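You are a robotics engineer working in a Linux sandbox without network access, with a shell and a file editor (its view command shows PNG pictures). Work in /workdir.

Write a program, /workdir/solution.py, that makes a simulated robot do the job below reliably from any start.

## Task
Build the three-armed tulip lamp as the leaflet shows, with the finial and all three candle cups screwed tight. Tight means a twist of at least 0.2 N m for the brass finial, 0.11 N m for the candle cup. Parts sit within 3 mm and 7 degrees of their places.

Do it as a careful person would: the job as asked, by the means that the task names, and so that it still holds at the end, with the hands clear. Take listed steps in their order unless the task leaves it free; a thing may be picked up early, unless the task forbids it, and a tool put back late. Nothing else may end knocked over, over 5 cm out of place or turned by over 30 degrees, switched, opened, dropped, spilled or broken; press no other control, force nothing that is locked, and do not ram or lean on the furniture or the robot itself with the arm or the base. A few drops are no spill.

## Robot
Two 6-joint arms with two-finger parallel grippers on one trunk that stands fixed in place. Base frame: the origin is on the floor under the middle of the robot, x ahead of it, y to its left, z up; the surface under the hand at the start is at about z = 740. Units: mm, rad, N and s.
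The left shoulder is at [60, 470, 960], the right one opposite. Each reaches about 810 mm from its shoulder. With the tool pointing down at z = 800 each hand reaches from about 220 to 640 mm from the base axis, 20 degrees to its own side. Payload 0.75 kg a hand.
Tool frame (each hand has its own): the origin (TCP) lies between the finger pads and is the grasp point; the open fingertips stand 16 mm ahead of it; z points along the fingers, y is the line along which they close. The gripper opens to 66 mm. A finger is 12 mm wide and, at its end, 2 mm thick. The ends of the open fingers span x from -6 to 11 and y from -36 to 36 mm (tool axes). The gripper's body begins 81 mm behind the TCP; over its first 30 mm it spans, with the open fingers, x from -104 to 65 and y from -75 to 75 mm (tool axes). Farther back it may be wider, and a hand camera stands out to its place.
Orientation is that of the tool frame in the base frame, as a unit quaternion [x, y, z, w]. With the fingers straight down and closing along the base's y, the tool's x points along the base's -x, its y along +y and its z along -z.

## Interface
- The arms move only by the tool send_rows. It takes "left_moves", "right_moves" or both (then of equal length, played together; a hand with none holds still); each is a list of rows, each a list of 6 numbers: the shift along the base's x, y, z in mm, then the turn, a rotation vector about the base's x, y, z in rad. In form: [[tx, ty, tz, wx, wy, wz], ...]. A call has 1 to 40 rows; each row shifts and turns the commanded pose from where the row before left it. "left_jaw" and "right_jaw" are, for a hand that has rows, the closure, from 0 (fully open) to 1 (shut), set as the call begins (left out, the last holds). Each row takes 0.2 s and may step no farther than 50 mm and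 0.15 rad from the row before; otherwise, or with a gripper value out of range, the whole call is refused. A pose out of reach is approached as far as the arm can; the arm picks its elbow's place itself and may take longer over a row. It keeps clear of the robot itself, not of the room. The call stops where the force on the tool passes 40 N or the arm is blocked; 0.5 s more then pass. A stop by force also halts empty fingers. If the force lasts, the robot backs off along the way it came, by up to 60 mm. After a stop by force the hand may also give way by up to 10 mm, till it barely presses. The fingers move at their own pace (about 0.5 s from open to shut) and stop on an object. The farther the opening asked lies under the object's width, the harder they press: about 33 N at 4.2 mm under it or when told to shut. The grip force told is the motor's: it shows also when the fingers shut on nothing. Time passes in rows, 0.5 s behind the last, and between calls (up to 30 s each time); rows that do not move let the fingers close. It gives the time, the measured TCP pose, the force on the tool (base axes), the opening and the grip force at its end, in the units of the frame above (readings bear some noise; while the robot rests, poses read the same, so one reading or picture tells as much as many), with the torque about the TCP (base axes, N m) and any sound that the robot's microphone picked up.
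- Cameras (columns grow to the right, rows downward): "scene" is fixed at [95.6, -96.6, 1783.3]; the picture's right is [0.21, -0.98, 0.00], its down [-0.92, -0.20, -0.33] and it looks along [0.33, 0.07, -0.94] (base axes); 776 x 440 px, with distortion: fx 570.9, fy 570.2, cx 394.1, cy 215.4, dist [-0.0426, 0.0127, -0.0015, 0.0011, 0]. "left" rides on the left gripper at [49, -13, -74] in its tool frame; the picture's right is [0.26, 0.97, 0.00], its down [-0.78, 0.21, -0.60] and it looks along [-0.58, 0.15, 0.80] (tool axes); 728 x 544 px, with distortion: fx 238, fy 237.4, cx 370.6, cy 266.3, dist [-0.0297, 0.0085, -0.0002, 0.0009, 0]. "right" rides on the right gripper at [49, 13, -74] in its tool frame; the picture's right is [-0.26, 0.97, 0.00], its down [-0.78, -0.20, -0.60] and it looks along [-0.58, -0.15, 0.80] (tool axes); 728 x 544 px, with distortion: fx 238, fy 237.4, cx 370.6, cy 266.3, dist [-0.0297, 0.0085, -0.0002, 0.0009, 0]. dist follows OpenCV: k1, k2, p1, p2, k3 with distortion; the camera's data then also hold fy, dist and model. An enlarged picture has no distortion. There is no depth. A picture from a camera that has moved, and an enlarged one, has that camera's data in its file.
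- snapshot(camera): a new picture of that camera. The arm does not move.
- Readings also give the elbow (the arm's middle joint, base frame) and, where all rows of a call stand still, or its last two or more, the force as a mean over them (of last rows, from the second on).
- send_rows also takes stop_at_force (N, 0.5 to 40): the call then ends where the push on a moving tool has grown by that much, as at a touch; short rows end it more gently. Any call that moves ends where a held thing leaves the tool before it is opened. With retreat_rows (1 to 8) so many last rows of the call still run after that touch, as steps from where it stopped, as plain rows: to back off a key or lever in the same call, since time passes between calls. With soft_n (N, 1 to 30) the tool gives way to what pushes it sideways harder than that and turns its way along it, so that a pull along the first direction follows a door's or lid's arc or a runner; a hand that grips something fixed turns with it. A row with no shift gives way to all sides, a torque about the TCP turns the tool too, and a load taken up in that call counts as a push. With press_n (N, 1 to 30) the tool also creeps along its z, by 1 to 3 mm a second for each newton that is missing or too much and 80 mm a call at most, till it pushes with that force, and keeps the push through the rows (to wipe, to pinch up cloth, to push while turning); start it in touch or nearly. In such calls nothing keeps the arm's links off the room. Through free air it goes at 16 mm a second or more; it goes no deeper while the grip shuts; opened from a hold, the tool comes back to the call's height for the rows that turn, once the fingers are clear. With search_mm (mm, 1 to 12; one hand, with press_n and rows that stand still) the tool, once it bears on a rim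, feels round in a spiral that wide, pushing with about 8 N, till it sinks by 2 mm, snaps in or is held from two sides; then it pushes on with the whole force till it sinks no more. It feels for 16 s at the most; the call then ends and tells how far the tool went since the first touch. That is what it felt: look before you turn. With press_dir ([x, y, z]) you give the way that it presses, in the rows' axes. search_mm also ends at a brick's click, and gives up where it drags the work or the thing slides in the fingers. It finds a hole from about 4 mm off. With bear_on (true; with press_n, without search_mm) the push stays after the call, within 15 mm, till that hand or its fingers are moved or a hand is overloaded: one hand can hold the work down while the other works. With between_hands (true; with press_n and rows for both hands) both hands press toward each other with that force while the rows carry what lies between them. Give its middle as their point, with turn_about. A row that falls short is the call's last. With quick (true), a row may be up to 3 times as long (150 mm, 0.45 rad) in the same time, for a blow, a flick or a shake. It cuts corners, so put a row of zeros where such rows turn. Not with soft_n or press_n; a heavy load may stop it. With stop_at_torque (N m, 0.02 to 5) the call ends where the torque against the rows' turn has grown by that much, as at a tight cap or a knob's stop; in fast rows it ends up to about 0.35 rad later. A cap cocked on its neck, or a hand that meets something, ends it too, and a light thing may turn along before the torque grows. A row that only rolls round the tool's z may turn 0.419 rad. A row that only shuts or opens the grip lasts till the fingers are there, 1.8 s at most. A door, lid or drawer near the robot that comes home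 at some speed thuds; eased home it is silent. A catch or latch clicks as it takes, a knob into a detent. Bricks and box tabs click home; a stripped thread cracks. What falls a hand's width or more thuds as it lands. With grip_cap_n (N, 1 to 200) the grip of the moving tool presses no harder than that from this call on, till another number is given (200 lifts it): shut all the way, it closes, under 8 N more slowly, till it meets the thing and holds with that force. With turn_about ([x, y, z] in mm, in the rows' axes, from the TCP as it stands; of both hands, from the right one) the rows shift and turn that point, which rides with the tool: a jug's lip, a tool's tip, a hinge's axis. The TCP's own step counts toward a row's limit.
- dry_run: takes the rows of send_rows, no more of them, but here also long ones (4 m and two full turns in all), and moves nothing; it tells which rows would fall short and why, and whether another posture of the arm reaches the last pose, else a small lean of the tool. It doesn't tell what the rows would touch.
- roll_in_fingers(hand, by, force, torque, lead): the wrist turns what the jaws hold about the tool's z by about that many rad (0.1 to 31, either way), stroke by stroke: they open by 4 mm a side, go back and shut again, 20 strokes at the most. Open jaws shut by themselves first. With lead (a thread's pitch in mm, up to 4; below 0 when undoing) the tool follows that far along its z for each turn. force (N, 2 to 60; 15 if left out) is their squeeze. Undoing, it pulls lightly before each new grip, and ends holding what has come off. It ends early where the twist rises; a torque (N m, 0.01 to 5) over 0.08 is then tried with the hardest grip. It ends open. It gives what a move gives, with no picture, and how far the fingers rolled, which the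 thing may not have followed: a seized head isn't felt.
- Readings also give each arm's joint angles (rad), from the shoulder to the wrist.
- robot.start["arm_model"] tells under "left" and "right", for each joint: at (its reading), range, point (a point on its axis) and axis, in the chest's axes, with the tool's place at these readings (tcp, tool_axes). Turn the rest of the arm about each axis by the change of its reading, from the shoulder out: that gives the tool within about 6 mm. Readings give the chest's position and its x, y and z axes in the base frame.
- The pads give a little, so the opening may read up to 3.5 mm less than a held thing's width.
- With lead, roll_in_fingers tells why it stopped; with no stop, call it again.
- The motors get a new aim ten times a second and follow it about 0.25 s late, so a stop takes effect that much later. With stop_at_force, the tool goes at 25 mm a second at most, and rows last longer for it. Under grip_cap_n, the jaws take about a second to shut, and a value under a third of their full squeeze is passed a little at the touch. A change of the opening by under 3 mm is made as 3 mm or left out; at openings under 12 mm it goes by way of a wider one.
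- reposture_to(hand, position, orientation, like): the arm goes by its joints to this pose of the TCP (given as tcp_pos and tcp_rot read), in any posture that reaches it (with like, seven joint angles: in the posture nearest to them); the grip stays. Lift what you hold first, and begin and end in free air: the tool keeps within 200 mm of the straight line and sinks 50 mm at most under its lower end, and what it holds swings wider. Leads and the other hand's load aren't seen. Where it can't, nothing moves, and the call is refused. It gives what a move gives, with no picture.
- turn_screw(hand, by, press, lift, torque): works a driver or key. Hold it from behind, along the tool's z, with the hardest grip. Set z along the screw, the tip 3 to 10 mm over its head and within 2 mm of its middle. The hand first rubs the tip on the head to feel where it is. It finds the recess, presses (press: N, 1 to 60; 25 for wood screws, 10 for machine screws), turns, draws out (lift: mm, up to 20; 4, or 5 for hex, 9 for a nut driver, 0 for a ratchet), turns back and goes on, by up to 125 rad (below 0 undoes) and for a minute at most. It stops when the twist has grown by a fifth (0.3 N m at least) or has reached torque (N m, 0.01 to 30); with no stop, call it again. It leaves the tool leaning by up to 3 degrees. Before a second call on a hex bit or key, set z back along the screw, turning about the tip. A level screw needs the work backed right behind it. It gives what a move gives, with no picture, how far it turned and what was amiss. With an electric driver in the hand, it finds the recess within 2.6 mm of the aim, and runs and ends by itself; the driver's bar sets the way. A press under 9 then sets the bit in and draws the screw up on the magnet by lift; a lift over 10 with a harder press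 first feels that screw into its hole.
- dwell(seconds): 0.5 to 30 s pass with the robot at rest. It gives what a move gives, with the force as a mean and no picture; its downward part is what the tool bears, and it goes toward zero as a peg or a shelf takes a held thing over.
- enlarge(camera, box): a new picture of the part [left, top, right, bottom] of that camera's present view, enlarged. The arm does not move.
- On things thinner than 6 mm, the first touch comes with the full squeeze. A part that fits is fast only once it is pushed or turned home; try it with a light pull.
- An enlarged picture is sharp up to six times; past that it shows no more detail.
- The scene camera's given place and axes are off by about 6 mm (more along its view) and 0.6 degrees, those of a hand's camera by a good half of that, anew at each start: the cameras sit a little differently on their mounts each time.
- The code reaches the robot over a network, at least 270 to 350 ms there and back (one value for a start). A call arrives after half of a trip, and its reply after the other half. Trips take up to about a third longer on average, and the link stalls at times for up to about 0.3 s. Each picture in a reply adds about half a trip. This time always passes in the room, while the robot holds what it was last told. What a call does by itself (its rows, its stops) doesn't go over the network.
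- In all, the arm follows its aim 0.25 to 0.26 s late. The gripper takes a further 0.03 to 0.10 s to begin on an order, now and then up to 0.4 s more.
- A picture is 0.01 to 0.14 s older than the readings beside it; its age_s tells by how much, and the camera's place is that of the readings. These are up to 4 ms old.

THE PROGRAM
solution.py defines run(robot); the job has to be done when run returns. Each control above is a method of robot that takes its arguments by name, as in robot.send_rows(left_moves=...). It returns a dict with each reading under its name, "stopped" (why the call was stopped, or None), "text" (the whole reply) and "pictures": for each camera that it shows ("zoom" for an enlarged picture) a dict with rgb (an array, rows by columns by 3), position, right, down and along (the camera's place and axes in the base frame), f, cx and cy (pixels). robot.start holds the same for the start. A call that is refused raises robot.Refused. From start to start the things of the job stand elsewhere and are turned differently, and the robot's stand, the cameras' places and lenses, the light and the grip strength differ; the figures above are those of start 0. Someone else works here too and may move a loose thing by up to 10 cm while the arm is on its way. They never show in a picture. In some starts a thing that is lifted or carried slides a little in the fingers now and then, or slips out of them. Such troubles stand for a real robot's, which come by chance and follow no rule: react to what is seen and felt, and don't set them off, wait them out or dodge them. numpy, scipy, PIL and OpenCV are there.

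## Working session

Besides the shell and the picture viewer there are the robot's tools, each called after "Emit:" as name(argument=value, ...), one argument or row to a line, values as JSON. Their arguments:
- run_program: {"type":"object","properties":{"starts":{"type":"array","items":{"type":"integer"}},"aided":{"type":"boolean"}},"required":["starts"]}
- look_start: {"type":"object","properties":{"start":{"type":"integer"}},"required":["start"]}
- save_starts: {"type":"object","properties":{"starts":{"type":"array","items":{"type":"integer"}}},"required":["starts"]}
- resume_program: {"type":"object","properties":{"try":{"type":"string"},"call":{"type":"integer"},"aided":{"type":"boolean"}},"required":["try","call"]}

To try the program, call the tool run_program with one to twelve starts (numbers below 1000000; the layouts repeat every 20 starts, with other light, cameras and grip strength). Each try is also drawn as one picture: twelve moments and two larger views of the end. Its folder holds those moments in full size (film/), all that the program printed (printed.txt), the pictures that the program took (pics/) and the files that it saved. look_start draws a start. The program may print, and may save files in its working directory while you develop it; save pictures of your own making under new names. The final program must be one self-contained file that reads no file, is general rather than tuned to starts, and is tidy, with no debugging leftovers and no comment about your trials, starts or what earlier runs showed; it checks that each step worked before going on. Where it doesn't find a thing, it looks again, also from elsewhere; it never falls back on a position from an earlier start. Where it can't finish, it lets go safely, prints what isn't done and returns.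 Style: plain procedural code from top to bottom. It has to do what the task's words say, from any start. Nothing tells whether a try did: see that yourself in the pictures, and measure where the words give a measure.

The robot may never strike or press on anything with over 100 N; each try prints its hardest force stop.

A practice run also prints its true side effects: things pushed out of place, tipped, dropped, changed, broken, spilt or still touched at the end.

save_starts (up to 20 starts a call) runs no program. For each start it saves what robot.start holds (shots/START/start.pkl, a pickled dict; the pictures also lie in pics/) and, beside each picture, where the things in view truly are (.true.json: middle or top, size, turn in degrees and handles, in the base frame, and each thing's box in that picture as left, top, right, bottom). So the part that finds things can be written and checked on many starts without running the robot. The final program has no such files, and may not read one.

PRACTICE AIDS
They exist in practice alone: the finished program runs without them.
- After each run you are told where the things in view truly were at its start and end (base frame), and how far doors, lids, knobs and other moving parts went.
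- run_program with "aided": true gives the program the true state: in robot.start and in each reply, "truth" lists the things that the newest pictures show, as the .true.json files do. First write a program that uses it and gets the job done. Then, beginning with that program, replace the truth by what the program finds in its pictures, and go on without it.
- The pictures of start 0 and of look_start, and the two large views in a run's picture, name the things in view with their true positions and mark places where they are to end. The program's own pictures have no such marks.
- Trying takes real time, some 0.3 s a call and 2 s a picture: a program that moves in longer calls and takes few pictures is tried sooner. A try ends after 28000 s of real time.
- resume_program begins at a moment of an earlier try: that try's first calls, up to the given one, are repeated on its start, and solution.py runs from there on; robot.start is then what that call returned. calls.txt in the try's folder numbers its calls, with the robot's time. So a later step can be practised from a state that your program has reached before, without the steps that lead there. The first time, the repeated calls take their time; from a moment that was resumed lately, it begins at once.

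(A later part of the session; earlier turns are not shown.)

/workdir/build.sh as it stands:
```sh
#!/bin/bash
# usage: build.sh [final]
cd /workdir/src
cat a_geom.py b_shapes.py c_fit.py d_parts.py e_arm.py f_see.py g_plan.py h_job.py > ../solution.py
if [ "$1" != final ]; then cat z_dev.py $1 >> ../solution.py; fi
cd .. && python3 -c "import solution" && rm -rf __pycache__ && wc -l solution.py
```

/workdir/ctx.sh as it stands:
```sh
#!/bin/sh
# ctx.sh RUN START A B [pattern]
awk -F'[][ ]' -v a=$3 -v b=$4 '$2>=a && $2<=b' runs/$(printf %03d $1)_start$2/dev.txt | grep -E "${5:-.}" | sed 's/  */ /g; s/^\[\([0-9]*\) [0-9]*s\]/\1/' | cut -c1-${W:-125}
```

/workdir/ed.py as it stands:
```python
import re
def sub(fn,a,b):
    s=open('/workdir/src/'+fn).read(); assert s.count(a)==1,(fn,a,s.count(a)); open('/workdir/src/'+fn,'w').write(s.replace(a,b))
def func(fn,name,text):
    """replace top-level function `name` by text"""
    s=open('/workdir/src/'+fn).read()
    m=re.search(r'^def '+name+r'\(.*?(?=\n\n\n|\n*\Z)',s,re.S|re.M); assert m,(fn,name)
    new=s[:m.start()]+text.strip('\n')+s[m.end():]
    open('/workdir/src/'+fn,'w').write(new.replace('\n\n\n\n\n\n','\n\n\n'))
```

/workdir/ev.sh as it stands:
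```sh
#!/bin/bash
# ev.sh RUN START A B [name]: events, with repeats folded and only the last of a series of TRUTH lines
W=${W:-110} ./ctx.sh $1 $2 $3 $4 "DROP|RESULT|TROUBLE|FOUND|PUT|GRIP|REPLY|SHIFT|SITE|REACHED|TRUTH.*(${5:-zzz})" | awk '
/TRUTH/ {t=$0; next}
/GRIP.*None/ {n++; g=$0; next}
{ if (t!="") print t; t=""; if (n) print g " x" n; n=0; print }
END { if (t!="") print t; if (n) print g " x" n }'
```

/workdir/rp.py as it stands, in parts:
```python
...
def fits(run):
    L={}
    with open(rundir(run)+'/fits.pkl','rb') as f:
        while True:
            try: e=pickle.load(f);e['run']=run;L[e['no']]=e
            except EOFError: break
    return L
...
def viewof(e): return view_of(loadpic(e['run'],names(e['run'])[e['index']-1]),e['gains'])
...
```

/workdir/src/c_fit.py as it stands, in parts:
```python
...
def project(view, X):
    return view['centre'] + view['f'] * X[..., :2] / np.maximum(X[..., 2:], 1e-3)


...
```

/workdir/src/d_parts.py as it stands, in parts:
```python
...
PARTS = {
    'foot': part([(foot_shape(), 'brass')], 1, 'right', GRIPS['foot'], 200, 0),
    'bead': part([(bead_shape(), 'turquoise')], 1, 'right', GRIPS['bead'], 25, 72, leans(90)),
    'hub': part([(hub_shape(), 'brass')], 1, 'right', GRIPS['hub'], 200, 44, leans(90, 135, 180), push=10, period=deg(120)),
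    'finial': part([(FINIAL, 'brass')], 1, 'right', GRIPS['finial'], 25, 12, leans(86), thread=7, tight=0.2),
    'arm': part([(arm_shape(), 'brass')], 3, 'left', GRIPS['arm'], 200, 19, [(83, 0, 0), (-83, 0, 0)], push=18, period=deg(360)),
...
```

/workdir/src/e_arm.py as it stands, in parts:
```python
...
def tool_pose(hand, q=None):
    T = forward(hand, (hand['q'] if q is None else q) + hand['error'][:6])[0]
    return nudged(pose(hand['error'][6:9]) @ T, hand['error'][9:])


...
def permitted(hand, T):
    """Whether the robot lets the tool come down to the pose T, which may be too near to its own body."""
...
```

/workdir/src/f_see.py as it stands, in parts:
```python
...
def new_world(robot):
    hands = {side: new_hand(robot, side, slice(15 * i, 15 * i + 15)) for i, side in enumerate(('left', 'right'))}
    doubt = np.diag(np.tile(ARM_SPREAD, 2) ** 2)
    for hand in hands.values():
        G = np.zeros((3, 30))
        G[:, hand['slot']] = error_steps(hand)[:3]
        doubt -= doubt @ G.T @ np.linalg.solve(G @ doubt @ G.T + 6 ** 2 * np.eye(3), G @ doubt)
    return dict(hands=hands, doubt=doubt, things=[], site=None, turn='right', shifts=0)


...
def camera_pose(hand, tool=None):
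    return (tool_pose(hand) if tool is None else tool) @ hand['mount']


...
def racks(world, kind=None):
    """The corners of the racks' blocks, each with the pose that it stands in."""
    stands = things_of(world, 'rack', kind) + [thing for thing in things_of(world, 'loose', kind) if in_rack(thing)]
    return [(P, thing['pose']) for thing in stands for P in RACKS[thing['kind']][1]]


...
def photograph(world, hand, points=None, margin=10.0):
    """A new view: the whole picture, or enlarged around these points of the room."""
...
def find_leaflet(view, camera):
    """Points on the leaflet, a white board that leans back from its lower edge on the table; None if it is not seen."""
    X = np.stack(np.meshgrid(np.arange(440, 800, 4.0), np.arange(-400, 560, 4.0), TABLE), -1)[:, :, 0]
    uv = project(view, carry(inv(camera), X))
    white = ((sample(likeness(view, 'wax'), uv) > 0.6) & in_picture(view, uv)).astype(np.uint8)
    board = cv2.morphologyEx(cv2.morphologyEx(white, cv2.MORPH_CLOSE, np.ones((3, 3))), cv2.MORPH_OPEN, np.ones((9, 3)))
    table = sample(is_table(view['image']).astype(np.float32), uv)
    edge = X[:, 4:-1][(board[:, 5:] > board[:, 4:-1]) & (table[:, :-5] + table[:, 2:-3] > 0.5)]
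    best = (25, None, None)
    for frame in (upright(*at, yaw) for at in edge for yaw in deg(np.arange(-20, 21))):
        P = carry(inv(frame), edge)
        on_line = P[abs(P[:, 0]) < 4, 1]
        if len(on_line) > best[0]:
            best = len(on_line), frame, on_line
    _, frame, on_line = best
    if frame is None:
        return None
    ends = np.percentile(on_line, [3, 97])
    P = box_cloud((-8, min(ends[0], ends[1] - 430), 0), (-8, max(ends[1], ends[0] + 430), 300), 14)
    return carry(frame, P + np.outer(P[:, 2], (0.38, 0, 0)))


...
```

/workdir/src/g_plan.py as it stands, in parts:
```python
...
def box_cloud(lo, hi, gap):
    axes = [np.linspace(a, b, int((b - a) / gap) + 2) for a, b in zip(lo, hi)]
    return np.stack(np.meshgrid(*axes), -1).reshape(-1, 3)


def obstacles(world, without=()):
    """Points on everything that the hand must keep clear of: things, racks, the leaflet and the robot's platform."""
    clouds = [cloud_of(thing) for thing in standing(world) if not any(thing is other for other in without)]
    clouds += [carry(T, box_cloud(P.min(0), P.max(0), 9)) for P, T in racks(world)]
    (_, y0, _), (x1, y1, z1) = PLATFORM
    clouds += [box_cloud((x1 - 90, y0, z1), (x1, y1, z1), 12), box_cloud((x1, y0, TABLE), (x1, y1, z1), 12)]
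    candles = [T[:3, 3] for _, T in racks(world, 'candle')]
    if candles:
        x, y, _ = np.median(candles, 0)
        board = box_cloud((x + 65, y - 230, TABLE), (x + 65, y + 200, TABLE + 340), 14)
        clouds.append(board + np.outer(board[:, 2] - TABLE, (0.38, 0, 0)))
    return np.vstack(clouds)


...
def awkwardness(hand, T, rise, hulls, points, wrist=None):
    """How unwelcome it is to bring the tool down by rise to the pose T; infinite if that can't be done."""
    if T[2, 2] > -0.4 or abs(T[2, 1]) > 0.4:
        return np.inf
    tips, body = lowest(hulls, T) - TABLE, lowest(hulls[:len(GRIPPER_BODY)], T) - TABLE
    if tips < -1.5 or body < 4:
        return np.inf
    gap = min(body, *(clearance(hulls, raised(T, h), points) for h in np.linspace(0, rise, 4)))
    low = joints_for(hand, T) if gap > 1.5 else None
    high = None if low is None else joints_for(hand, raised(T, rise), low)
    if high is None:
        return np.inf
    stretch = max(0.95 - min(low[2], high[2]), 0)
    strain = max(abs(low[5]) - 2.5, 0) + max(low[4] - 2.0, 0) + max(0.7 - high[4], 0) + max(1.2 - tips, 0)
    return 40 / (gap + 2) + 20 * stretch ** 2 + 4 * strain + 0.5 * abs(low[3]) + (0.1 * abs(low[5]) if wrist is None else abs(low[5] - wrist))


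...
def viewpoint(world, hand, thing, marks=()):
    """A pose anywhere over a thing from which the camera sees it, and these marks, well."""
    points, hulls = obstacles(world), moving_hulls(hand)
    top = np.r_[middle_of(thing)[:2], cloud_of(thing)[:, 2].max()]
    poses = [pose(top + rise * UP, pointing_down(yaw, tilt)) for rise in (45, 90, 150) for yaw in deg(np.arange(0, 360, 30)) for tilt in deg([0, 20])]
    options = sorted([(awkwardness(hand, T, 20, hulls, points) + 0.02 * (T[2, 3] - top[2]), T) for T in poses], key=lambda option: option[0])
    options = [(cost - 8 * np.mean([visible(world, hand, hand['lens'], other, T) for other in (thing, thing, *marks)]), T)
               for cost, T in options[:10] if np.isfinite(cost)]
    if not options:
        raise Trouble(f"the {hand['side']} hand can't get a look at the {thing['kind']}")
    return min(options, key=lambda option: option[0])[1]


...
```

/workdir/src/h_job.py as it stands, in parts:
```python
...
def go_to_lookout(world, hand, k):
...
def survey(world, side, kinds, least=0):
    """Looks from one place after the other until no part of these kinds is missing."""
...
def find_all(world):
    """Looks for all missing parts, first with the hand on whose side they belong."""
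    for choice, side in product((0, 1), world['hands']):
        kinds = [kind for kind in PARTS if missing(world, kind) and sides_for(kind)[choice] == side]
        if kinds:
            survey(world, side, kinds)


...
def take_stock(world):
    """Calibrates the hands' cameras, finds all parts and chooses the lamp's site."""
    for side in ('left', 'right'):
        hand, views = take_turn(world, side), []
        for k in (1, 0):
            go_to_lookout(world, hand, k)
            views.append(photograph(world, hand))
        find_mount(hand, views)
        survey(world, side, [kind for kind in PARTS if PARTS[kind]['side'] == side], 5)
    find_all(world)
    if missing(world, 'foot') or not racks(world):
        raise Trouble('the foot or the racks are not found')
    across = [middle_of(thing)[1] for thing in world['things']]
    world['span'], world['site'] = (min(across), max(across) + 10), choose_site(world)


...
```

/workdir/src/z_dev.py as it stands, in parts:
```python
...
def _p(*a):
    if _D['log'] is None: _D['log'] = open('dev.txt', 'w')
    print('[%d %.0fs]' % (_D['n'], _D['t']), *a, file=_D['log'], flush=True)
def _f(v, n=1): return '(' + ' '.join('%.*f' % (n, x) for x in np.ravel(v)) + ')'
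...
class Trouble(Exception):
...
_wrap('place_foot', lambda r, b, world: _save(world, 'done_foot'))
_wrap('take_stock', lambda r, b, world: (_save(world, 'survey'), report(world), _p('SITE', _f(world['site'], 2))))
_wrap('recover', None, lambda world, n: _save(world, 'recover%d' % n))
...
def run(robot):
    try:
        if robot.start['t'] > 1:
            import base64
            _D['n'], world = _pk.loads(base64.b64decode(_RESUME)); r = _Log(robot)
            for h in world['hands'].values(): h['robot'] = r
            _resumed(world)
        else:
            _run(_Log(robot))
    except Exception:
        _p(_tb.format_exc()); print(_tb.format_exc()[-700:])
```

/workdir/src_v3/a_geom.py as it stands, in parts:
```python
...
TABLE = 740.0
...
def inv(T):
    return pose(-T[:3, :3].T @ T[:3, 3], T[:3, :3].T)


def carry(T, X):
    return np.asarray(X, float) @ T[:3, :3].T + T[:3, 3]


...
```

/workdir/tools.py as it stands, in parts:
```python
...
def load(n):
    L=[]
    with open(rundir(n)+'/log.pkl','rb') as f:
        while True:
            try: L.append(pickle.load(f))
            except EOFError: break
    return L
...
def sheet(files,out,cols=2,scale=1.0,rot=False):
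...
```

```bash
cd /workdir && ls runs/025_start1/pics | head -8 && cat rp.py | head -40
```

```text
000_left.json
000_left.png
000_right.json
000_right.png
000_scene.json
000_scene.png
004_left.json
004_left.png
# offline replay of fits
from tools import *
from dev import loadpic
import sys,functools
exec(''.join(open('/workdir/src/'+n+'.py').read() for n in ('a_geom','b_shapes','c_fit','d_parts','e_arm','f_see','g_plan','h_job')))
@functools.lru_cache(None)
def fits(run):
    L={}
    with open(rundir(run)+'/fits.pkl','rb') as f:
        while True:
            try: e=pickle.load(f);e['run']=run;L[e['no']]=e
            except EOFError: break
    return L
@functools.lru_cache(None)
def names(run): return sorted([os.path.basename(f)[:-4] for f in pics(run) if not os.path.basename(f).startswith('000_')],key=lambda n:int(n.split('_')[0]))
def viewof(e): return view_of(loadpic(e['run'],names(e['run'])[e['index']-1]),e['gains'])
def othersof(e): return scenery(*e['scene'])
def refit(e,v=None,doubt=None):
    p=PARTS[e['kind']];return best_fit(v or viewof(e),p['items'],p['middle'],e['expected'],e['doubt'] if doubt is None else doubt,othersof(e))
def fmt(v): return '('+' '.join('%.2f'%x for x in v[:3])+')('+' '.join('%.0f'%(x*1000) for x in v[3:])+')'
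def over(view,items,T,others,label='',size=440,pad=20):
    im=np.clip(view['image'][...,::-1],0,255).astype(np.uint8)
    d=drawn(view,items,T,others)
    if not d: return cv2.resize(im,(size,size*3//4))
    uv=np.vstack([project(view,carry(T,X)) for _,X,_,_ in d])
    lo=np.maximum(uv.min(0)-pad,0).astype(int);hi=np.minimum(uv.max(0)+pad,view['size']).astype(int)
    k=size/(hi-lo).max();im=cv2.resize(im[lo[1]:hi[1],lo[0]:hi[0]],None,fx=k,fy=k,interpolation=cv2.INTER_CUBIC)
    for m,X,N,outer in d:
        uv=project(view,carry(T,X));o,s=edges_across(view,m,uv,unit((N@T[:3,:3].T)[:,:2]),outer,3)
        for p,g in zip(uv,(s*np.exp(-0.5*(o/1.2)**2)).max(1)):
            cv2.circle(im,tuple(int(x) for x in np.rint(((p-lo+0.5)*k-0.5)*16)),15,(255,0,0) if g>0.2 else (0,0,255),-1,cv2.LINE_AA,4)
    out=np.zeros((size,size,3),np.uint8);im=im[::-1,::-1][:size,:size];out[:im.shape[0],:im.shape[1]]=im
    cv2.putText(out,label,(2,13),0,0.45,(0,255,255),1);return out
def showfits(run,nos,out='v/a.png',cols=5,scale=0.9):
    fs=[glob.glob(rundir(run)+'/fits/%04d_*'%n) for n in nos]
    sheet([cv2.imread(f[0]) for f in fs if f],out,cols,scale)
```

```bash
cd /workdir && cat > t_leaf3.py <<'EOF'
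from rp import *
import time
ims=[]
for run in [(25,1),(25,4),(25,8)]:
    done=set()
    for e in fits(run).values():
        n=int(e['label'].split()[0])
        hand=e['scene'][1]
        if n>85 or hand['side']!='left' or e['index'] in done: continue
        v=viewof(e)
        if v['f']>260: continue
        done.add(e['index'])
        cam=camera_pose(hand); t=time.time()
        P=find_leaflet(v,cam)
        low=None if P is None else P[P[:,2]<TABLE+1]
        print(run,n,tool_pose(hand)[:3,3].round(),None if P is None else (low[0,:2].round(),low[-1,:2].round()),'%.1fs'%(time.time()-t))
        im=np.clip(v['image'][...,::-1],0,255).astype(np.uint8).copy()
        if P is not None:
            for u,w in project(v,carry(inv(cam),low)): cv2.circle(im,(int(u),int(w)),3,(0,0,255),-1)
        im=np.ascontiguousarray(im[::-1,::-1]); cv2.putText(im,'%s %d'%(run,n),(5,25),0,0.8,(0,255,255),2); ims.append(im)
sheet(ims[:15],'v/a.png',5,0.45)
EOF
python3 t_leaf3.py
```

```text
(25, 1) 6 [359. 198. 959.] (array([ 593., -291.]), array([612., 240.])) 0.1s
(25, 1) 18 [300. 330. 963.] None 0.0s
(25, 1) 20 [481. 260. 989.] None 0.0s
(25, 1) 27 [480. 462. 990.] (array([ 624., -210.]), array([585., 525.])) 0.1s
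(25, 1) 32 [299. 398. 960.] (array([ 627., -213.]), array([594., 271.])) 0.1s
(25, 1) 38 [330. 480. 960.] None 0.0s
(25, 1) 42 [330. 100. 961.] (array([ 629., -213.]), array([598., 236.])) 0.1s
(25, 1) 46 [469. 149. 991.] (array([ 628., -213.]), array([585., 400.])) 0.1s
(25, 4) 6 [359. 197. 960.] (array([ 648., -111.]), array([640., 331.])) 0.1s
(25, 4) 18 [300. 330. 963.] (array([614., -93.]), array([675., 602.])) 0.1s
(25, 4) 21 [479. 262. 987.] (array([644., -84.]), array([656., 588.])) 0.1s
(25, 4) 23 [479. 460. 993.] (array([ 635., -163.]), array([659., 531.])) 0.1s
(25, 4) 25 [297. 398. 958.] (array([640., -90.]), array([648., 366.])) 0.1s
(25, 4) 56 [322.  62. 789.] None 0.0s
(25, 8) 6 [359. 199. 961.] (array([ 594., -119.]), array([610., 332.])) 0.1s
(25, 8) 19 [301. 331. 965.] (array([ 581., -121.]), array([607., 626.])) 0.1s
(25, 8) 21 [480. 259. 987.] (array([ 591., -111.]), array([604., 599.])) 0.1s
(25, 8) 37 [479. 460. 993.] (array([ 604., -129.]), array([592., 528.])) 0.1s
(25, 8) 39 [300. 400. 958.] (array([ 605., -121.]), array([596., 388.])) 0.1s
(25, 8) 44 [329. 101. 959.] (array([ 600., -118.]), array([592., 334.])) 0.1s
```

View /workdir/v/a.png

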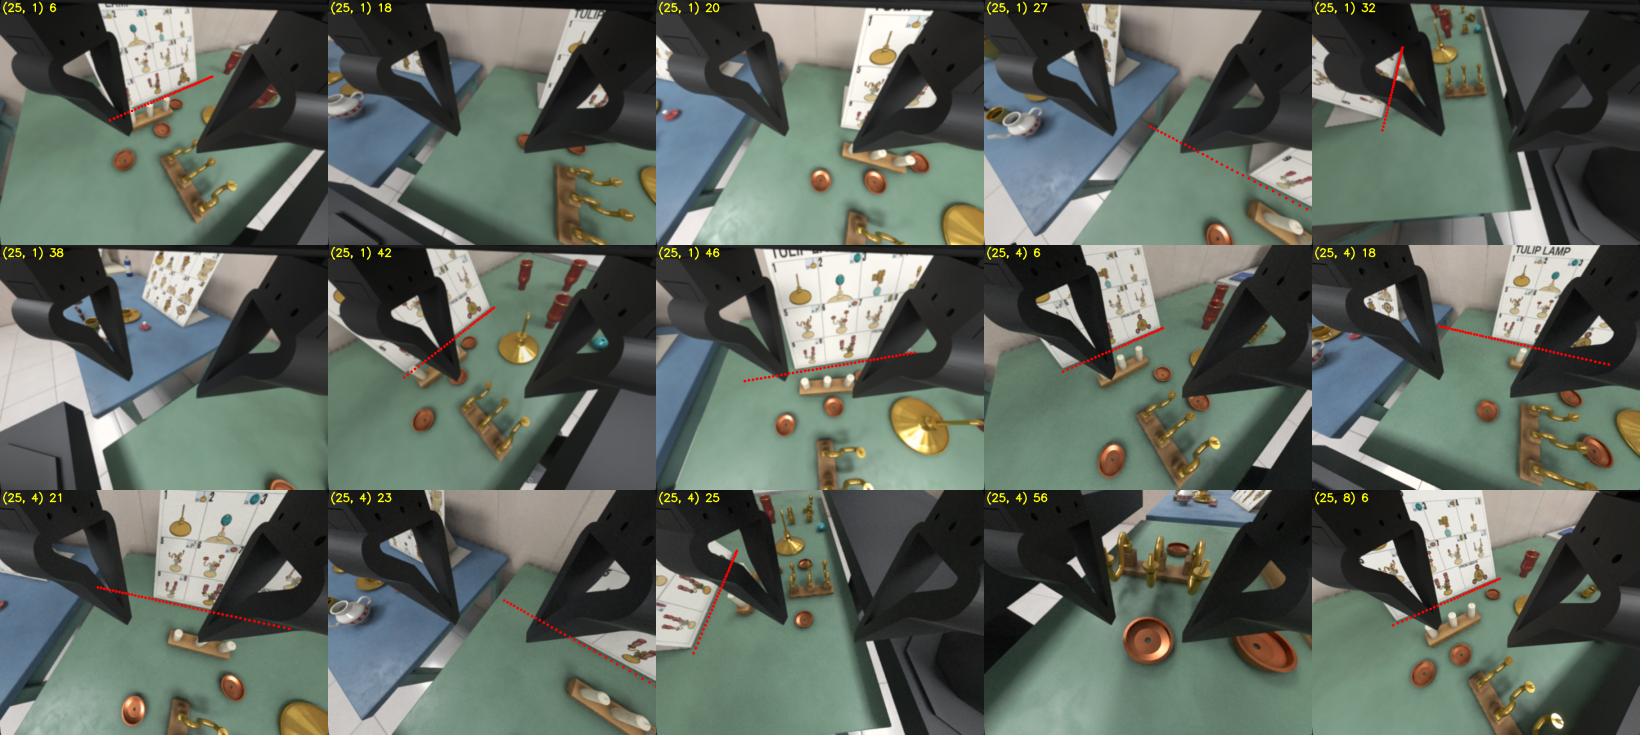

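```bash
cd /workdir && cat > e_tmp.py <<'EOF'
from ed import *
sub('f_see.py', "things=[], site=None, turn='right', shifts=0)", "things=[], leaflet=[], site=None, turn='right', shifts=0)")
sub('f_see.py', "that leans back from its lower edge on the table; None if it is not seen.", "that leans back from its lower edge on the table; none if it is not seen.")
sub('f_see.py', """    if frame is None:
        return None
""", """    if frame is None:
        return []
""")
sub('f_see.py', "return carry(frame, P + np.outer(P[:, 2], (0.38, 0, 0)))", "return [carry(frame, P + np.outer(P[:, 2], (0.38, 0, 0)))]")
sub('g_plan.py', """    candles = [T[:3, 3] for _, T in racks(world, 'candle')]
    if candles:
        x, y, _ = np.median(candles, 0)
        board = box_cloud((x + 65, y - 230, TABLE), (x + 65, y + 200, TABLE + 340), 14)
        clouds.append(board + np.outer(board[:, 2] - TABLE, (0.38, 0, 0)))
    return np.vstack(clouds)""", "    return np.vstack(clouds + world['leaflet'])")
sub('g_plan.py', """    if high is None:
        return np.inf
    stretch""", """    if high is None or abs(np.array([low, high])[:, :, None] - hand['limits']).min() < 0.15:
        return np.inf
    stretch""")
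sub('g_plan.py', """               for cost, T in options[:10] if np.isfinite(cost)]
    if not options:
        raise Trouble(f"the {hand['side']} hand can't get a look at the {thing['kind']}")
    return min(options, key=lambda option: option[0])[1]""", """               for cost, T in options[:10] if np.isfinite(cost)]
    for _, T in sorted(options, key=lambda option: option[0]):
        if T[0, 3] > 270 or permitted(hand, T):
            return T
    raise Trouble(f"the {hand['side']} hand can't get a look at the {thing['kind']}")""")
sub('h_job.py', """        survey(world, side, [kind for kind in PARTS if PARTS[kind]['side'] == side], 5)
    find_all(world)
""", """        survey(world, side, [kind for kind in PARTS if PARTS[kind]['side'] == side], 5)
        for k in (6, 0, 4, 7):
            if not world['leaflet']:
                go_to_lookout(world, hand, k)
                world['leaflet'] = find_leaflet(photograph(world, hand), camera_pose(hand))
    find_all(world)
""")
sub('h_job.py', "Calibrates the hands' cameras, finds all parts and chooses the lamp's site.", "Calibrates the hands' cameras, finds all parts and the leaflet, and chooses the lamp's site.")
sub('z_dev.py', "            for h in world['hands'].values(): h['robot'] = r\n", "            for h in world['hands'].values(): h['robot'] = r\n            world.setdefault('leaflet', [])\n")
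sub('z_dev.py', "_p('SITE', _f(world['site'], 2))))", "_p('SITE', _f(world['site'], 2), 'leaflet', [_f(P[P[:, 2] < 741][[0, -1], :2], 0) for P in world['leaflet']])))")
EOF
python3 e_tmp.py && ./build.sh && python3 - <<'EOF'
import pickle
st=pickle.load(open('/workdir/shots/0/start.pkl','rb'))
print(st['arm_model']['left']['range'])
EOF
```

```text
2218 solution.py
[[-3.05433, 3.05433], [-1.81514, 1.22173], [0.0, 0.0], [0.03491, 3.10669], [-3.05433, 3.05433], [-1.8326, 2.19911], [-3.05433, 3.05433]]
```

```bash
cd /workdir && python3 - <<'EOF'
from ed import *
sub('g_plan.py', "if high is None or abs(np.array([low, high])[:, :, None] - hand['limits']).min() < 0.15:", "if high is None or max(abs(low[5]), abs(high[5])) > hand['limits'][5, 1] - 0.17:")
EOF
./build.sh && cp -r src src_v4
```

```text
2218 solution.py
```

Emit:
run_program(
  starts=[3,13,14,15,16,18,19,21],
  aided=true,
)

```text
start 3: the program ran to its end; ended at 2933 s after 1460 calls; force stops 0; side effects: none; picture: runs/026_start3/film.png
truly, at the start (base frame, mm): lamp foot middle [381.0, -58.0, 806.0], turned -75.0 degrees; turquoise bead middle [233.0, -209.0, 754.0], turned -115.0 degrees; lamp hub middle [260.0, -403.0, 756.0], turned -77.0 degrees; lamp arm middle [210.0, 165.0, 782.0], turned -90.0 degrees; drip pan middle [413.0, 111.0, 746.0], turned -85.0 degrees; short candle middle [480.0, 240.0, 780.0], turned -90.0 degrees; tulip shade middle [524.0, -257.0, 790.0], turned -114.0 degrees; lamp arm middle [265.0, 165.0, 782.0], turned -90.0 degrees; drip pan middle [414.0, 196.0, 746.0], turned -97.0 degrees; short candle middle [480.0, 180.0, 780.0], turned -90.0 degrees; tulip shade middle [557.0, -366.0, 790.0], turned -60.0 degrees; lamp arm middle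 [320.0, 165.0, 782.0], turned -90.0 degrees; drip pan middle [356.0, 311.0, 746.0], turned -97.0 degrees; short candle middle [480.0, 120.0, 780.0], turned -90.0 degrees; tulip shade middle [441.0, -461.0, 790.0], turned -90.0 degrees; brass finial middle [211.0, -473.0, 764.0], turned -98.0 degrees
truly, at the end (base frame, mm): lamp foot middle [275.0, -38.0, 806.0], turned -110.0 degrees; turquoise bead middle [275.0, -38.0, 814.0], turned 178.0 degrees; lamp hub middle [280.0, -37.0, 844.0], turned -82.0 degrees; lamp arm middle [239.0, 10.0, 854.0], turned 128.0 degrees; drip pan middle [370.0, -25.0, 874.0], turned 25.0 degrees; short candle middle [216.0, 39.0, 922.0], turned 21.0 degrees; tulip shade middle [372.0, -24.0, 937.0], turned -79.0 degrees; lamp arm middle [253.0, -92.0, 854.0], turned -112.0 degrees; drip pan middle [240.0, -126.0, 874.0], turned 149.0 degrees; short candle middle [371.0, -24.0, 922.0], turned -142.0 degrees; tulip shade middle [216.0, 40.0, 937.0], turned 7.0 degrees; lamp arm middle [334.0, -29.0, 854.0], turned 8.0 degrees; drip pan middle [217.0, 38.0, 874.0], turned -175.0 degrees; short candle middle [239.0, -127.0, 922.0], turned -174.0 degrees; tulip shade middle [239.0, -127.0, 937.0], turned -25.0 degrees; brass finial middle [275.0, -38.0, 884.0], turned 89.0 degrees
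missing {} t 188.3 calls 84 cpu 82
the foot is no longer where it was; looking again
the foot has slipped out of the fingers; looking again
missing {} t 2932.4 calls 1460 cpu 281
The lamp is built.

start 13: the program ran to its end; ended at 2899 s after 1413 calls; force stops 0; side effects: none; picture: runs/026_start13/film.png
truly, at the start (base frame, mm): lamp foot middle [413.0, -98.0, 806.0], turned -85.0 degrees; turquoise bead middle [339.0, -270.0, 754.0], turned -57.0 degrees; lamp hub middle [292.0, -422.0, 756.0], turned -96.0 degrees; lamp arm middle [260.0, 115.0, 782.0], turned -90.0 degrees; drip pan middle [467.0, 37.0, 746.0], turned -88.0 degrees; short candle middle [530.0, 190.0, 780.0], turned -90.0 degrees; tulip shade middle [458.0, -242.0, 790.0], turned -77.0 degrees; lamp arm middle [315.0, 115.0, 782.0], turned -90.0 degrees; drip pan middle [438.0, 111.0, 746.0], turned -93.0 degrees; short candle middle [530.0, 130.0, 780.0], turned -90.0 degrees; tulip shade middle [610.0, -326.0, 790.0], turned -114.0 degrees; lamp arm middle [370.0, 115.0, 782.0], turned -90.0 degrees; drip pan middle [441.0, 221.0, 746.0], turned -91.0 degrees; short candle middle [530.0, 70.0, 780.0], turned -90.0 degrees; tulip shade middle [597.0, -501.0, 790.0], turned -123.0 degrees; brass finial middle [224.0, -412.0, 764.0], turned -57.0 degrees
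truly, at the end (base frame, mm): lamp foot middle [263.0, -36.0, 806.0], turned -92.0 degrees; turquoise bead middle [263.0, -35.0, 814.0], turned -136.0 degrees; lamp hub middle [260.0, -31.0, 844.0], turned 38.0 degrees; lamp arm middle [241.0, -90.0, 854.0], turned -112.0 degrees; drip pan middle [228.0, -123.0, 874.0], turned -142.0 degrees; short candle middle [203.0, 41.0, 922.0], turned -98.0 degrees; tulip shade middle [359.0, -21.0, 937.0], turned -52.0 degrees; lamp arm middle [322.0, -27.0, 854.0], turned 8.0 degrees; drip pan middle [357.0, -22.0, 874.0], turned -112.0 degrees; short candle middle [358.0, -21.0, 922.0], turned -97.0 degrees; tulip shade middle [204.0, 41.0, 937.0], turned -47.0 degrees; lamp arm middle [226.0, 11.0, 854.0], turned 128.0 degrees; drip pan middle [204.0, 39.0, 874.0], turned 158.0 degrees; short candle middle [228.0, -125.0, 922.0], turned 172.0 degrees; tulip shade middle [227.0, -125.0, 937.0], turned -56.0 degrees; brass finial middle [263.0, -36.0, 884.0], turned 125.0 degrees
missing {} t 212.1 calls 97 cpu 80
missing {} t 2898.3 calls 1413 cpu 270
The lamp is built.

start 14: the program ran to its end; ended at 2987 s after 1451 calls; force stops 0; side effects: none; picture: runs/026_start14/film.png
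truly, at the start (base frame, mm): lamp foot middle [442.0, -123.0, 806.0], turned -63.0 degrees; turquoise bead middle [311.0, -342.0, 754.0], turned -81.0 degrees; lamp hub middle [295.0, -430.0, 756.0], turned -77.0 degrees; lamp arm middle [260.0, 115.0, 782.0], turned -90.0 degrees; drip pan middle [459.0, 41.0, 746.0], turned -76.0 degrees; short candle middle [530.0, 190.0, 780.0], turned -90.0 degrees; tulip shade middle [541.0, -295.0, 790.0], turned -55.0 degrees; lamp arm middle [315.0, 115.0, 782.0], turned -90.0 degrees; drip pan middle [470.0, 141.0, 746.0], turned -104.0 degrees; short candle middle [530.0, 130.0, 780.0], turned -90.0 degrees; tulip shade middle [534.0, -404.0, 790.0], turned -56.0 degrees; lamp arm middle [370.0, 115.0, 782.0], turned -90.0 degrees; drip pan middle [405.0, 266.0, 746.0], turned -119.0 degrees; short candle middle [530.0, 70.0, 780.0], turned -90.0 degrees; tulip shade middle [530.0, -501.0, 790.0], turned -98.0 degrees; brass finial middle [262.0, -521.0, 764.0], turned -108.0 degrees
truly, at the end (base frame, mm): lamp foot middle [265.0, -36.0, 806.0], turned -64.0 degrees; turquoise bead middle [265.0, -36.0, 814.0], turned -85.0 degrees; lamp hub middle [271.0, -35.0, 844.0], turned -81.0 degrees; lamp arm middle [244.0, -91.0, 854.0], turned -111.0 degrees; drip pan middle [232.0, -125.0, 874.0], turned -111.0 degrees; short candle middle [205.0, 40.0, 922.0], turned -124.0 degrees; tulip shade middle [362.0, -21.0, 937.0], turned 1.0 degrees; lamp arm middle [324.0, -27.0, 854.0], turned 9.0 degrees; drip pan middle [360.0, -22.0, 874.0], turned -139.0 degrees; short candle middle [361.0, -22.0, 922.0], turned -139.0 degrees; tulip shade middle [206.0, 39.0, 937.0], turned 75.0 degrees; lamp arm middle [229.0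, 10.0, 854.0], turned 129.0 degrees; drip pan middle [205.0, 39.0, 874.0], turned 159.0 degrees; short candle middle [231.0, -126.0, 922.0], turned -155.0 degrees; tulip shade middle [230.0, -126.0, 937.0], turned -31.0 degrees; brass finial middle [265.0, -36.0, 884.0], turned 64.0 degrees
missing {} t 155.0 calls 70 cpu 43
missing {} t 2986.7 calls 1451 cpu 232
The lamp is built.

start 15: the program ran to its end; ended at 3530 s after 1713 calls; force stops 0; side effects: none; picture: runs/026_start15/film.png
truly, at the start (base frame, mm): lamp foot middle [432.0, -69.0, 806.0], turned -68.0 degrees; turquoise bead middle [334.0, -276.0, 754.0], turned -97.0 degrees; lamp hub middle [235.0, -387.0, 756.0], turned -85.0 degrees; lamp arm middle [260.0, 165.0, 782.0], turned -90.0 degrees; drip pan middle [424.0, 107.0, 746.0], turned -88.0 degrees; short candle middle [530.0, 240.0, 780.0], turned -90.0 degrees; tulip shade middle [626.0, -245.0, 790.0], turned -114.0 degrees; lamp arm middle [315.0, 165.0, 782.0], turned -90.0 degrees; drip pan middle [435.0, 183.0, 746.0], turned -103.0 degrees; short candle middle [530.0, 180.0, 780.0], turned -90.0 degrees; tulip shade middle [479.0, -310.0, 790.0], turned -112.0 degrees; lamp arm middle [370.0, 165.0, 782.0], turned -90.0 degrees; drip pan middle [488.0, 302.0, 746.0], turned -71.0 degrees; short candle middle [530.0, 120.0, 780.0], turned -90.0 degrees; tulip shade middle [536.0, -452.0, 790.0], turned -89.0 degrees; brass finial middle [280.0, -464.0, 764.0], turned -57.0 degrees
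truly, at the end (base frame, mm): lamp foot middle [266.0, -36.0, 806.0], turned -107.0 degrees; turquoise bead middle [266.0, -36.0, 814.0], turned -150.0 degrees; lamp hub middle [265.0, -30.0, 844.0], turned 20.0 degrees; lamp arm middle [325.0, -45.0, 854.0], turned -10.0 degrees; drip pan middle [361.0, -51.0, 874.0], turned 169.0 degrees; short candle middle [234.0, 56.0, 922.0], turned 9.0 degrees; tulip shade middle [362.0, -51.0, 937.0], turned -89.0 degrees; lamp arm middle [229.0, -81.0, 854.0], turned -130.0 degrees; drip pan middle [206.0, -109.0, 874.0], turned -166.0 degrees; short candle middle [205.0, -110.0, 922.0], turned -157.0 degrees; tulip shade middle [234.0, 56.0, 937.0], turned 60.0 degrees; lamp arm middle [247.0, 21.0, 854.0], turned 110.0 degrees; drip pan middle [234.0, 54.0, 874.0], turned -62.0 degrees; short candle middle [362.0, -52.0, 922.0], turned -143.0 degrees; tulip shade middle [205.0, -109.0, 937.0], turned -35.0 degrees; brass finial middle [266.0, -36.0, 884.0], turned 111.0 degrees
missing {} t 245.3 calls 125 cpu 96
the arm is held so that it cannot be put in its place; looking again
the arm is held so that it cannot be put in its place; looking again
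the place for the arm is not seen; looking again
the arm is held so that it cannot be put in its place; looking again
the place for the arm is not seen; looking again
the arm is held so that it cannot be put in its place; looking again
the arm is held so that it cannot be put in its place; looking again
the cup has slipped out of the fingers; looking again
the cup has slipped out of the fingers; looking again
missing {} t 3530.0 calls 1713 cpu 367
The lamp is built.

start 16: the program ran to its end; ended at 3449 s after 1334 calls; force stops 0; side effects: none; picture: runs/026_start16/film.png
truly, at the start (base frame, mm): lamp foot middle [434.0, -94.0, 806.0], turned -122.0 degrees; turquoise bead middle [329.0, -321.0, 754.0], turned -95.0 degrees; lamp hub middle [240.0, -394.0, 756.0], turned -104.0 degrees; lamp arm middle [260.0, 165.0, 782.0], turned -90.0 degrees; drip pan middle [449.0, 80.0, 746.0], turned -110.0 degrees; short candle middle [530.0, 240.0, 780.0], turned -90.0 degrees; tulip shade middle [537.0, -277.0, 790.0], turned -94.0 degrees; lamp arm middle [315.0, 165.0, 782.0], turned -90.0 degrees; drip pan middle [458.0, 189.0, 746.0], turned -68.0 degrees; short candle middle [530.0, 180.0, 780.0], turned -90.0 degrees; tulip shade middle [621.0, -374.0, 790.0], turned -77.0 degrees; lamp arm middle [370.0, 165.0, 782.0], turned -90.0 degrees; drip pan middle [383.0, 316.0, 746.0], turned -118.0 degrees; short candle middle [530.0, 120.0, 780.0], turned -90.0 degrees; tulip shade middle [499.0, -481.0, 790.0], turned -70.0 degrees; brass finial middle [302.0, -486.0, 764.0], turned -111.0 degrees
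truly, at the end (base frame, mm): lamp foot middle [255.0, -36.0, 806.0], turned -134.0 degrees; turquoise bead middle [255.0, -37.0, 814.0], turned -41.0 degrees; lamp hub middle [254.0, -30.0, 844.0], turned 6.0 degrees; lamp arm middle [207.0, -71.0, 854.0], turned -144.0 degrees; drip pan middle [449.0, 80.0, 746.0], turned -110.0 degrees; short candle middle [530.0, 240.0, 780.0], turned -90.0 degrees; tulip shade middle [537.0, -277.0, 790.0], turned -94.0 degrees; lamp arm middle [309.0, -60.0, 854.0], turned -24.0 degrees; drip pan middle [458.0, 189.0, 746.0], turned -68.0 degrees; short candle middle [530.0, 180.0, 780.0], turned -90.0 degrees; tulip shade middle [621.0, -374.0, 790.0], turned -77.0 degrees; lamp arm middle [260.0, 165.0, 783.0], turned -90.0 degrees; drip pan middle [383.0, 316.0, 746.0], turned -118.0 degrees; short candle middle [530.0, 120.0, 780.0], turned -90.0 degrees; tulip shade middle [499.0, -481.0, 790.0], turned -70.0 degrees; brass finial middle [255.0, -36.0, 884.0], turned 7.0 degrees
missing {} t 134.4 calls 62 cpu 39
the hub is no longer where it was; looking again
the place for the arm is not seen; looking again
the place for the arm is not seen; looking again
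the arm is held so that it cannot be put in its place; looking again
the arm is held so that it cannot be put in its place; looking again
the arm is not seen in its place; looking again
the place for the arm is not seen; looking again
the arm is held so that it cannot be put in its place; looking again
the place for the arm is not seen; looking again
the place for the arm is not seen; looking again
the place for the arm is not seen; looking again
the place for the arm is not seen; looking again
missing {'arm': 1} t 3448.8 calls 1334 cpu 532
Not done: arm, arm, pan, pan, pan, cup, cup, cup, candle, candle, candle, shade, shade, shade

start 18: the program ran to its end; ended at 2686 s after 1317 calls; force stops 0; side effects: none; picture: runs/026_start18/film.png
truly, at the start (base frame, mm): lamp foot middle [438.0, -73.0, 806.0], turned -114.0 degrees; turquoise bead middle [232.0, -253.0, 754.0], turned -67.0 degrees; lamp hub middle [316.0, -390.0, 756.0], turned -110.0 degrees; lamp arm middle [260.0, 165.0, 782.0], turned -90.0 degrees; drip pan middle [434.0, 70.0, 746.0], turned -99.0 degrees; short candle middle [530.0, 240.0, 780.0], turned -90.0 degrees; tulip shade middle [506.0, -253.0, 790.0], turned -70.0 degrees; lamp arm middle [315.0, 165.0, 782.0], turned -90.0 degrees; drip pan middle [462.0, 188.0, 746.0], turned -106.0 degrees; short candle middle [530.0, 180.0, 780.0], turned -90.0 degrees; tulip shade middle [566.0, -355.0, 790.0], turned -83.0 degrees; lamp arm middle [370.0, 165.0, 782.0], turned -90.0 degrees; drip pan middle [427.0, 272.0, 746.0], turned -70.0 degrees; short candle middle [530.0, 120.0, 780.0], turned -90.0 degrees; tulip shade middle [548.0, -485.0, 790.0], turned -57.0 degrees; brass finial middle [217.0, -373.0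, 764.0], turned -92.0 degrees
truly, at the end (base frame, mm): lamp foot middle [275.0, -45.0, 806.0], turned -139.0 degrees; turquoise bead middle [275.0, -45.0, 814.0], turned -172.0 degrees; lamp hub middle [281.0, -44.0, 844.0], turned -78.0 degrees; lamp arm middle [256.0, -101.0, 854.0], turned -108.0 degrees; drip pan middle [246.0, -135.0, 874.0], turned -134.0 degrees; short candle middle [211.0, 27.0, 922.0], turned -139.0 degrees; tulip shade middle [370.0, -25.0, 937.0], turned -43.0 degrees; lamp arm middle [333.0, -33.0, 854.0], turned 12.0 degrees; drip pan middle [368.0, -26.0, 874.0], turned -154.0 degrees; short candle middle [370.0, -25.0, 922.0], turned -96.0 degrees; tulip shade middle [211.0, 28.0, 937.0], turned -28.0 degrees; lamp arm middle [236.0, 0.0, 854.0], turned 132.0 degrees; drip pan middle [212.0, 26.0, 874.0], turned -1.0 degrees; short candle middle [245.0, -137.0, 922.0], turned -170.0 degrees; tulip shade middle [245.0, -137.0, 937.0], turned -1.0 degrees; brass finial middle [275.0, -45.0, 884.0], turned 79.0 degrees
missing {} t 173.3 calls 63 cpu 61
missing {} t 2686.1 calls 1317 cpu 241
The lamp is built.

start 19: the program ran to its end; ended at 2739 s after 1341 calls; force stops 0; side effects: none; picture: runs/026_start19/film.png
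truly, at the start (base frame, mm): lamp foot middle [394.0, -140.0, 806.0], turned -69.0 degrees; turquoise bead middle [324.0, -330.0, 754.0], turned -99.0 degrees; lamp hub middle [232.0, -415.0, 756.0], turned -88.0 degrees; lamp arm middle [260.0, 115.0, 782.0], turned -90.0 degrees; drip pan middle [443.0, 13.0, 746.0], turned -53.0 degrees; short candle middle [530.0, 190.0, 780.0], turned -90.0 degrees; tulip shade middle [594.0, -235.0, 790.0], turned -100.0 degrees; lamp arm middle [315.0, 115.0, 782.0], turned -90.0 degrees; drip pan middle [471.0, 142.0, 746.0], turned -106.0 degrees; short candle middle [530.0, 130.0, 780.0], turned -90.0 degrees; tulip shade middle [475.0, -405.0, 790.0], turned -63.0 degrees; lamp arm middle [370.0, 115.0, 782.0], turned -90.0 degrees; drip pan middle [447.0, 262.0, 746.0], turned -64.0 degrees; short candle middle [530.0, 70.0, 780.0], turned -90.0 degrees; tulip shade middle [557.0, -547.0, 790.0], turned -98.0 degrees; brass finial middle [342.0, -432.0, 764.0], turned -75.0 degrees
truly, at the end (base frame, mm): lamp foot middle [270.0, -37.0, 806.0], turned -62.0 degrees; turquoise bead middle [270.0, -37.0, 814.0], turned -73.0 degrees; lamp hub middle [276.0, -36.0, 844.0], turned -78.0 degrees; lamp arm middle [252.0, -93.0, 854.0], turned -108.0 degrees; drip pan middle [240.0, -127.0, 874.0], turned -28.0 degrees; short candle middle [207.0, 35.0, 922.0], turned -92.0 degrees; tulip shade middle [364.0, -17.0, 937.0], turned -74.0 degrees; lamp arm middle [329.0, -25.0, 854.0], turned 12.0 degrees; drip pan middle [364.0, -18.0, 874.0], turned -135.0 degrees; short candle middle [365.0, -18.0, 922.0], turned -94.0 degrees; tulip shade middle [206.0, 36.0, 937.0], turned -5.0 degrees; lamp arm middle [231.0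, 7.0, 854.0], turned 132.0 degrees; drip pan middle [207.0, 34.0, 874.0], turned -130.0 degrees; short candle middle [241.0, -129.0, 922.0], turned -169.0 degrees; tulip shade middle [241.0, -129.0, 937.0], turned -24.0 degrees; brass finial middle [270.0, -37.0, 884.0], turned 88.0 degrees
missing {} t 117.4 calls 54 cpu 25
missing {} t 2738.5 calls 1341 cpu 209
The lamp is built.

start 21: the program ran to its end; ended at 2855 s after 1393 calls; force stops 0; side effects: none; picture: runs/026_start21/film.png
truly, at the start (base frame, mm): lamp foot middle [412.0, -101.0, 806.0], turned -109.0 degrees; turquoise bead middle [232.0, -290.0, 754.0], turned -123.0 degrees; lamp hub middle [266.0, -444.0, 756.0], turned -103.0 degrees; lamp arm middle [260.0, 115.0, 782.0], turned -90.0 degrees; drip pan middle [550.0, 7.0, 746.0], turned -88.0 degrees; short candle middle [530.0, 190.0, 780.0], turned -90.0 degrees; tulip shade middle [395.0, -268.0, 790.0], turned -59.0 degrees; lamp arm middle [315.0, 115.0, 782.0], turned -90.0 degrees; drip pan middle [469.0, 116.0, 746.0], turned -64.0 degrees; short candle middle [530.0, 130.0, 780.0], turned -90.0 degrees; tulip shade middle [639.0, -406.0, 790.0], turned -52.0 degrees; lamp arm middle [370.0, 115.0, 782.0], turned -90.0 degrees; drip pan middle [433.0, 253.0, 746.0], turned -118.0 degrees; short candle middle [530.0, 70.0, 780.0], turned -90.0 degrees; tulip shade middle [475.0, -534.0, 790.0], turned -79.0 degrees; brass finial middle [306.0, -558.0, 764.0], turned -114.0 degrees
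truly, at the end (base frame, mm): lamp foot middle [257.0, -25.0, 806.0], turned -99.0 degrees; turquoise bead middle [257.0, -25.0, 814.0], turned 147.0 degrees; lamp hub middle [263.0, -24.0, 844.0], turned -79.0 degrees; lamp arm middle [239.0, -81.0, 854.0], turned -109.0 degrees; drip pan middle [351.0, -6.0, 874.0], turned -79.0 degrees; short candle middle [194.0, 48.0, 922.0], turned -95.0 degrees; tulip shade middle [353.0, -5.0, 937.0], turned -172.0 degrees; lamp arm middle [316.0, -13.0, 854.0], turned 11.0 degrees; drip pan middle [228.0, -115.0, 874.0], turned -150.0 degrees; short candle middle [352.0, -6.0, 922.0], turned -96.0 degrees; tulip shade middle [194.0, 48.0, 937.0], turned 15.0 degrees; lamp arm middle [219.0, 20.0, 854.0], turned 131.0 degrees; drip pan middle [195.0, 47.0, 874.0], turned 175.0 degrees; short candle middle [227.0, -116.0, 922.0], turned 165.0 degrees; tulip shade middle [227.0, -116.0, 937.0], turned -4.0 degrees; brass finial middle [257.0, -25.0, 884.0], turned 89.0 degrees
missing {} t 143.3 calls 62 cpu 40
the finial is no longer where it was; looking again
missing {} t 2854.9 calls 1393 cpu 228
The lamp is built.
```

```bash
cd /workdir && ./ev.sh 26 16 0 1400 "foot|hub" | head -90
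```

```text
62 SITE (265.00 -35.00 0.26) leaflet ['(656 -51 601 393)']
64 GRIP right foot (434 -99 806) lean 0 cost 0.0 tool lean 0 cpu 0.3
81 TRUTH lamp foot (265 -35 806) yaw -122.0 tilt 0
92 GRIP right bead (329 -325 754) lean 0 cost 0.0 tool lean 0 cpu 2.9
139 REACHED bead 0 -0.5 True (0.96 0.33 -0.47)(-1 -6 526)
149 GRIP right hub (236 -397 756) lean 0 cost 0.0 tool lean 0 cpu 0.4
152 TRUTH lamp hub (266 -326 756) yaw -96.0 tilt 0
154 FOUND hub (262 -330 756) lean 0 axis (0.00 0.00 1.00)
154 TROUBLE the hub is no longer where it was
162 GRIP right hub (262 -330 756) lean 0 cost 0.0 tool lean 0 cpu 0.5
207 TRUTH lamp hub (261 -28 844) yaw 45.0 tilt 0
209 REACHED hub 0 -1.4 True (0.28 0.54 -1.45)(-4 -1 2089)
219 GRIP right finial (304 -490 764) lean 0 cost 0.0 tool lean 0 cpu 1.2
265 REACHED finial 0 7.1 True (0.04 -0.23 7.22)(-3 -4 2621)
343 TRUTH lamp foot (264 -32 806) yaw -123.0 tilt 0
389 GRIP left arm (257 159 782) lean 1 cost 0.0 tool lean 1 cpu 0.4
417 TROUBLE the place for the arm is not seen
442 REACHED arm 1 -0.1 True (0.41 -0.11 0.17)(6 -5 1)
450 SHIFT (0.7 1.6) 97
481 GRIP left arm (312 159 781) lean 1 cost 0.0 tool lean 1 cpu 0.4
505 TROUBLE the place for the arm is not seen
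532 REACHED arm 0 0.6 True (-0.16 -0.99 0.38)(-9 -3 -1)
539 SHIFT (1.2 2.1) 95
552 TRUTH lamp hub (254 -29 844) yaw 10.0 tilt 0
570 GRIP left arm (368 160 782) lean 1 cost 0.0 tool lean 1 cpu 0.5
597 TROUBLE the arm is held so that it cannot be put in its place
608 TROUBLE the arm is held so that it cannot be put in its place
627 PUT arm (257 160 782) lean 0
637 SHIFT (11.1 5.0) 85
651 TRUTH lamp hub (254 -30 844) yaw 6.0 tilt 0
671 TROUBLE the arm is not seen in its place
741 GRIP left arm (257 159 782) lean 0 cost 0.0 tool lean 0 cpu 0.4
765 TROUBLE the place for the arm is not seen
783 PUT arm (312 160 782) lean 0
849 GRIP left arm (312 160 781) lean 0 cost 0.0 tool lean 0 cpu 0.3
872 TROUBLE the arm is held so that it cannot be put in its place
895 PUT arm (367 161 782) lean 1
960 GRIP left arm (367 161 782) lean 0 cost 0.0 tool lean 0 cpu 0.4
984 TROUBLE the place for the arm is not seen
1004 PUT arm (257 160 782) lean 0
1071 GRIP left arm (257 160 782) lean 0 cost 0.0 tool lean 0 cpu 0.4
1095 TROUBLE the place for the arm is not seen
1113 PUT arm (312 160 781) lean 0
1179 GRIP left arm (312 160 781) lean 0 cost 0.0 tool lean 0 cpu 0.4
1202 TROUBLE the place for the arm is not seen
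1221 PUT arm (367 161 782) lean 1
1288 GRIP left arm (367 161 782) lean 0 cost 0.0 tool lean 0 cpu 0.4
1312 TROUBLE the place for the arm is not seen
1332 PUT arm (257 160 782) lean 0
```

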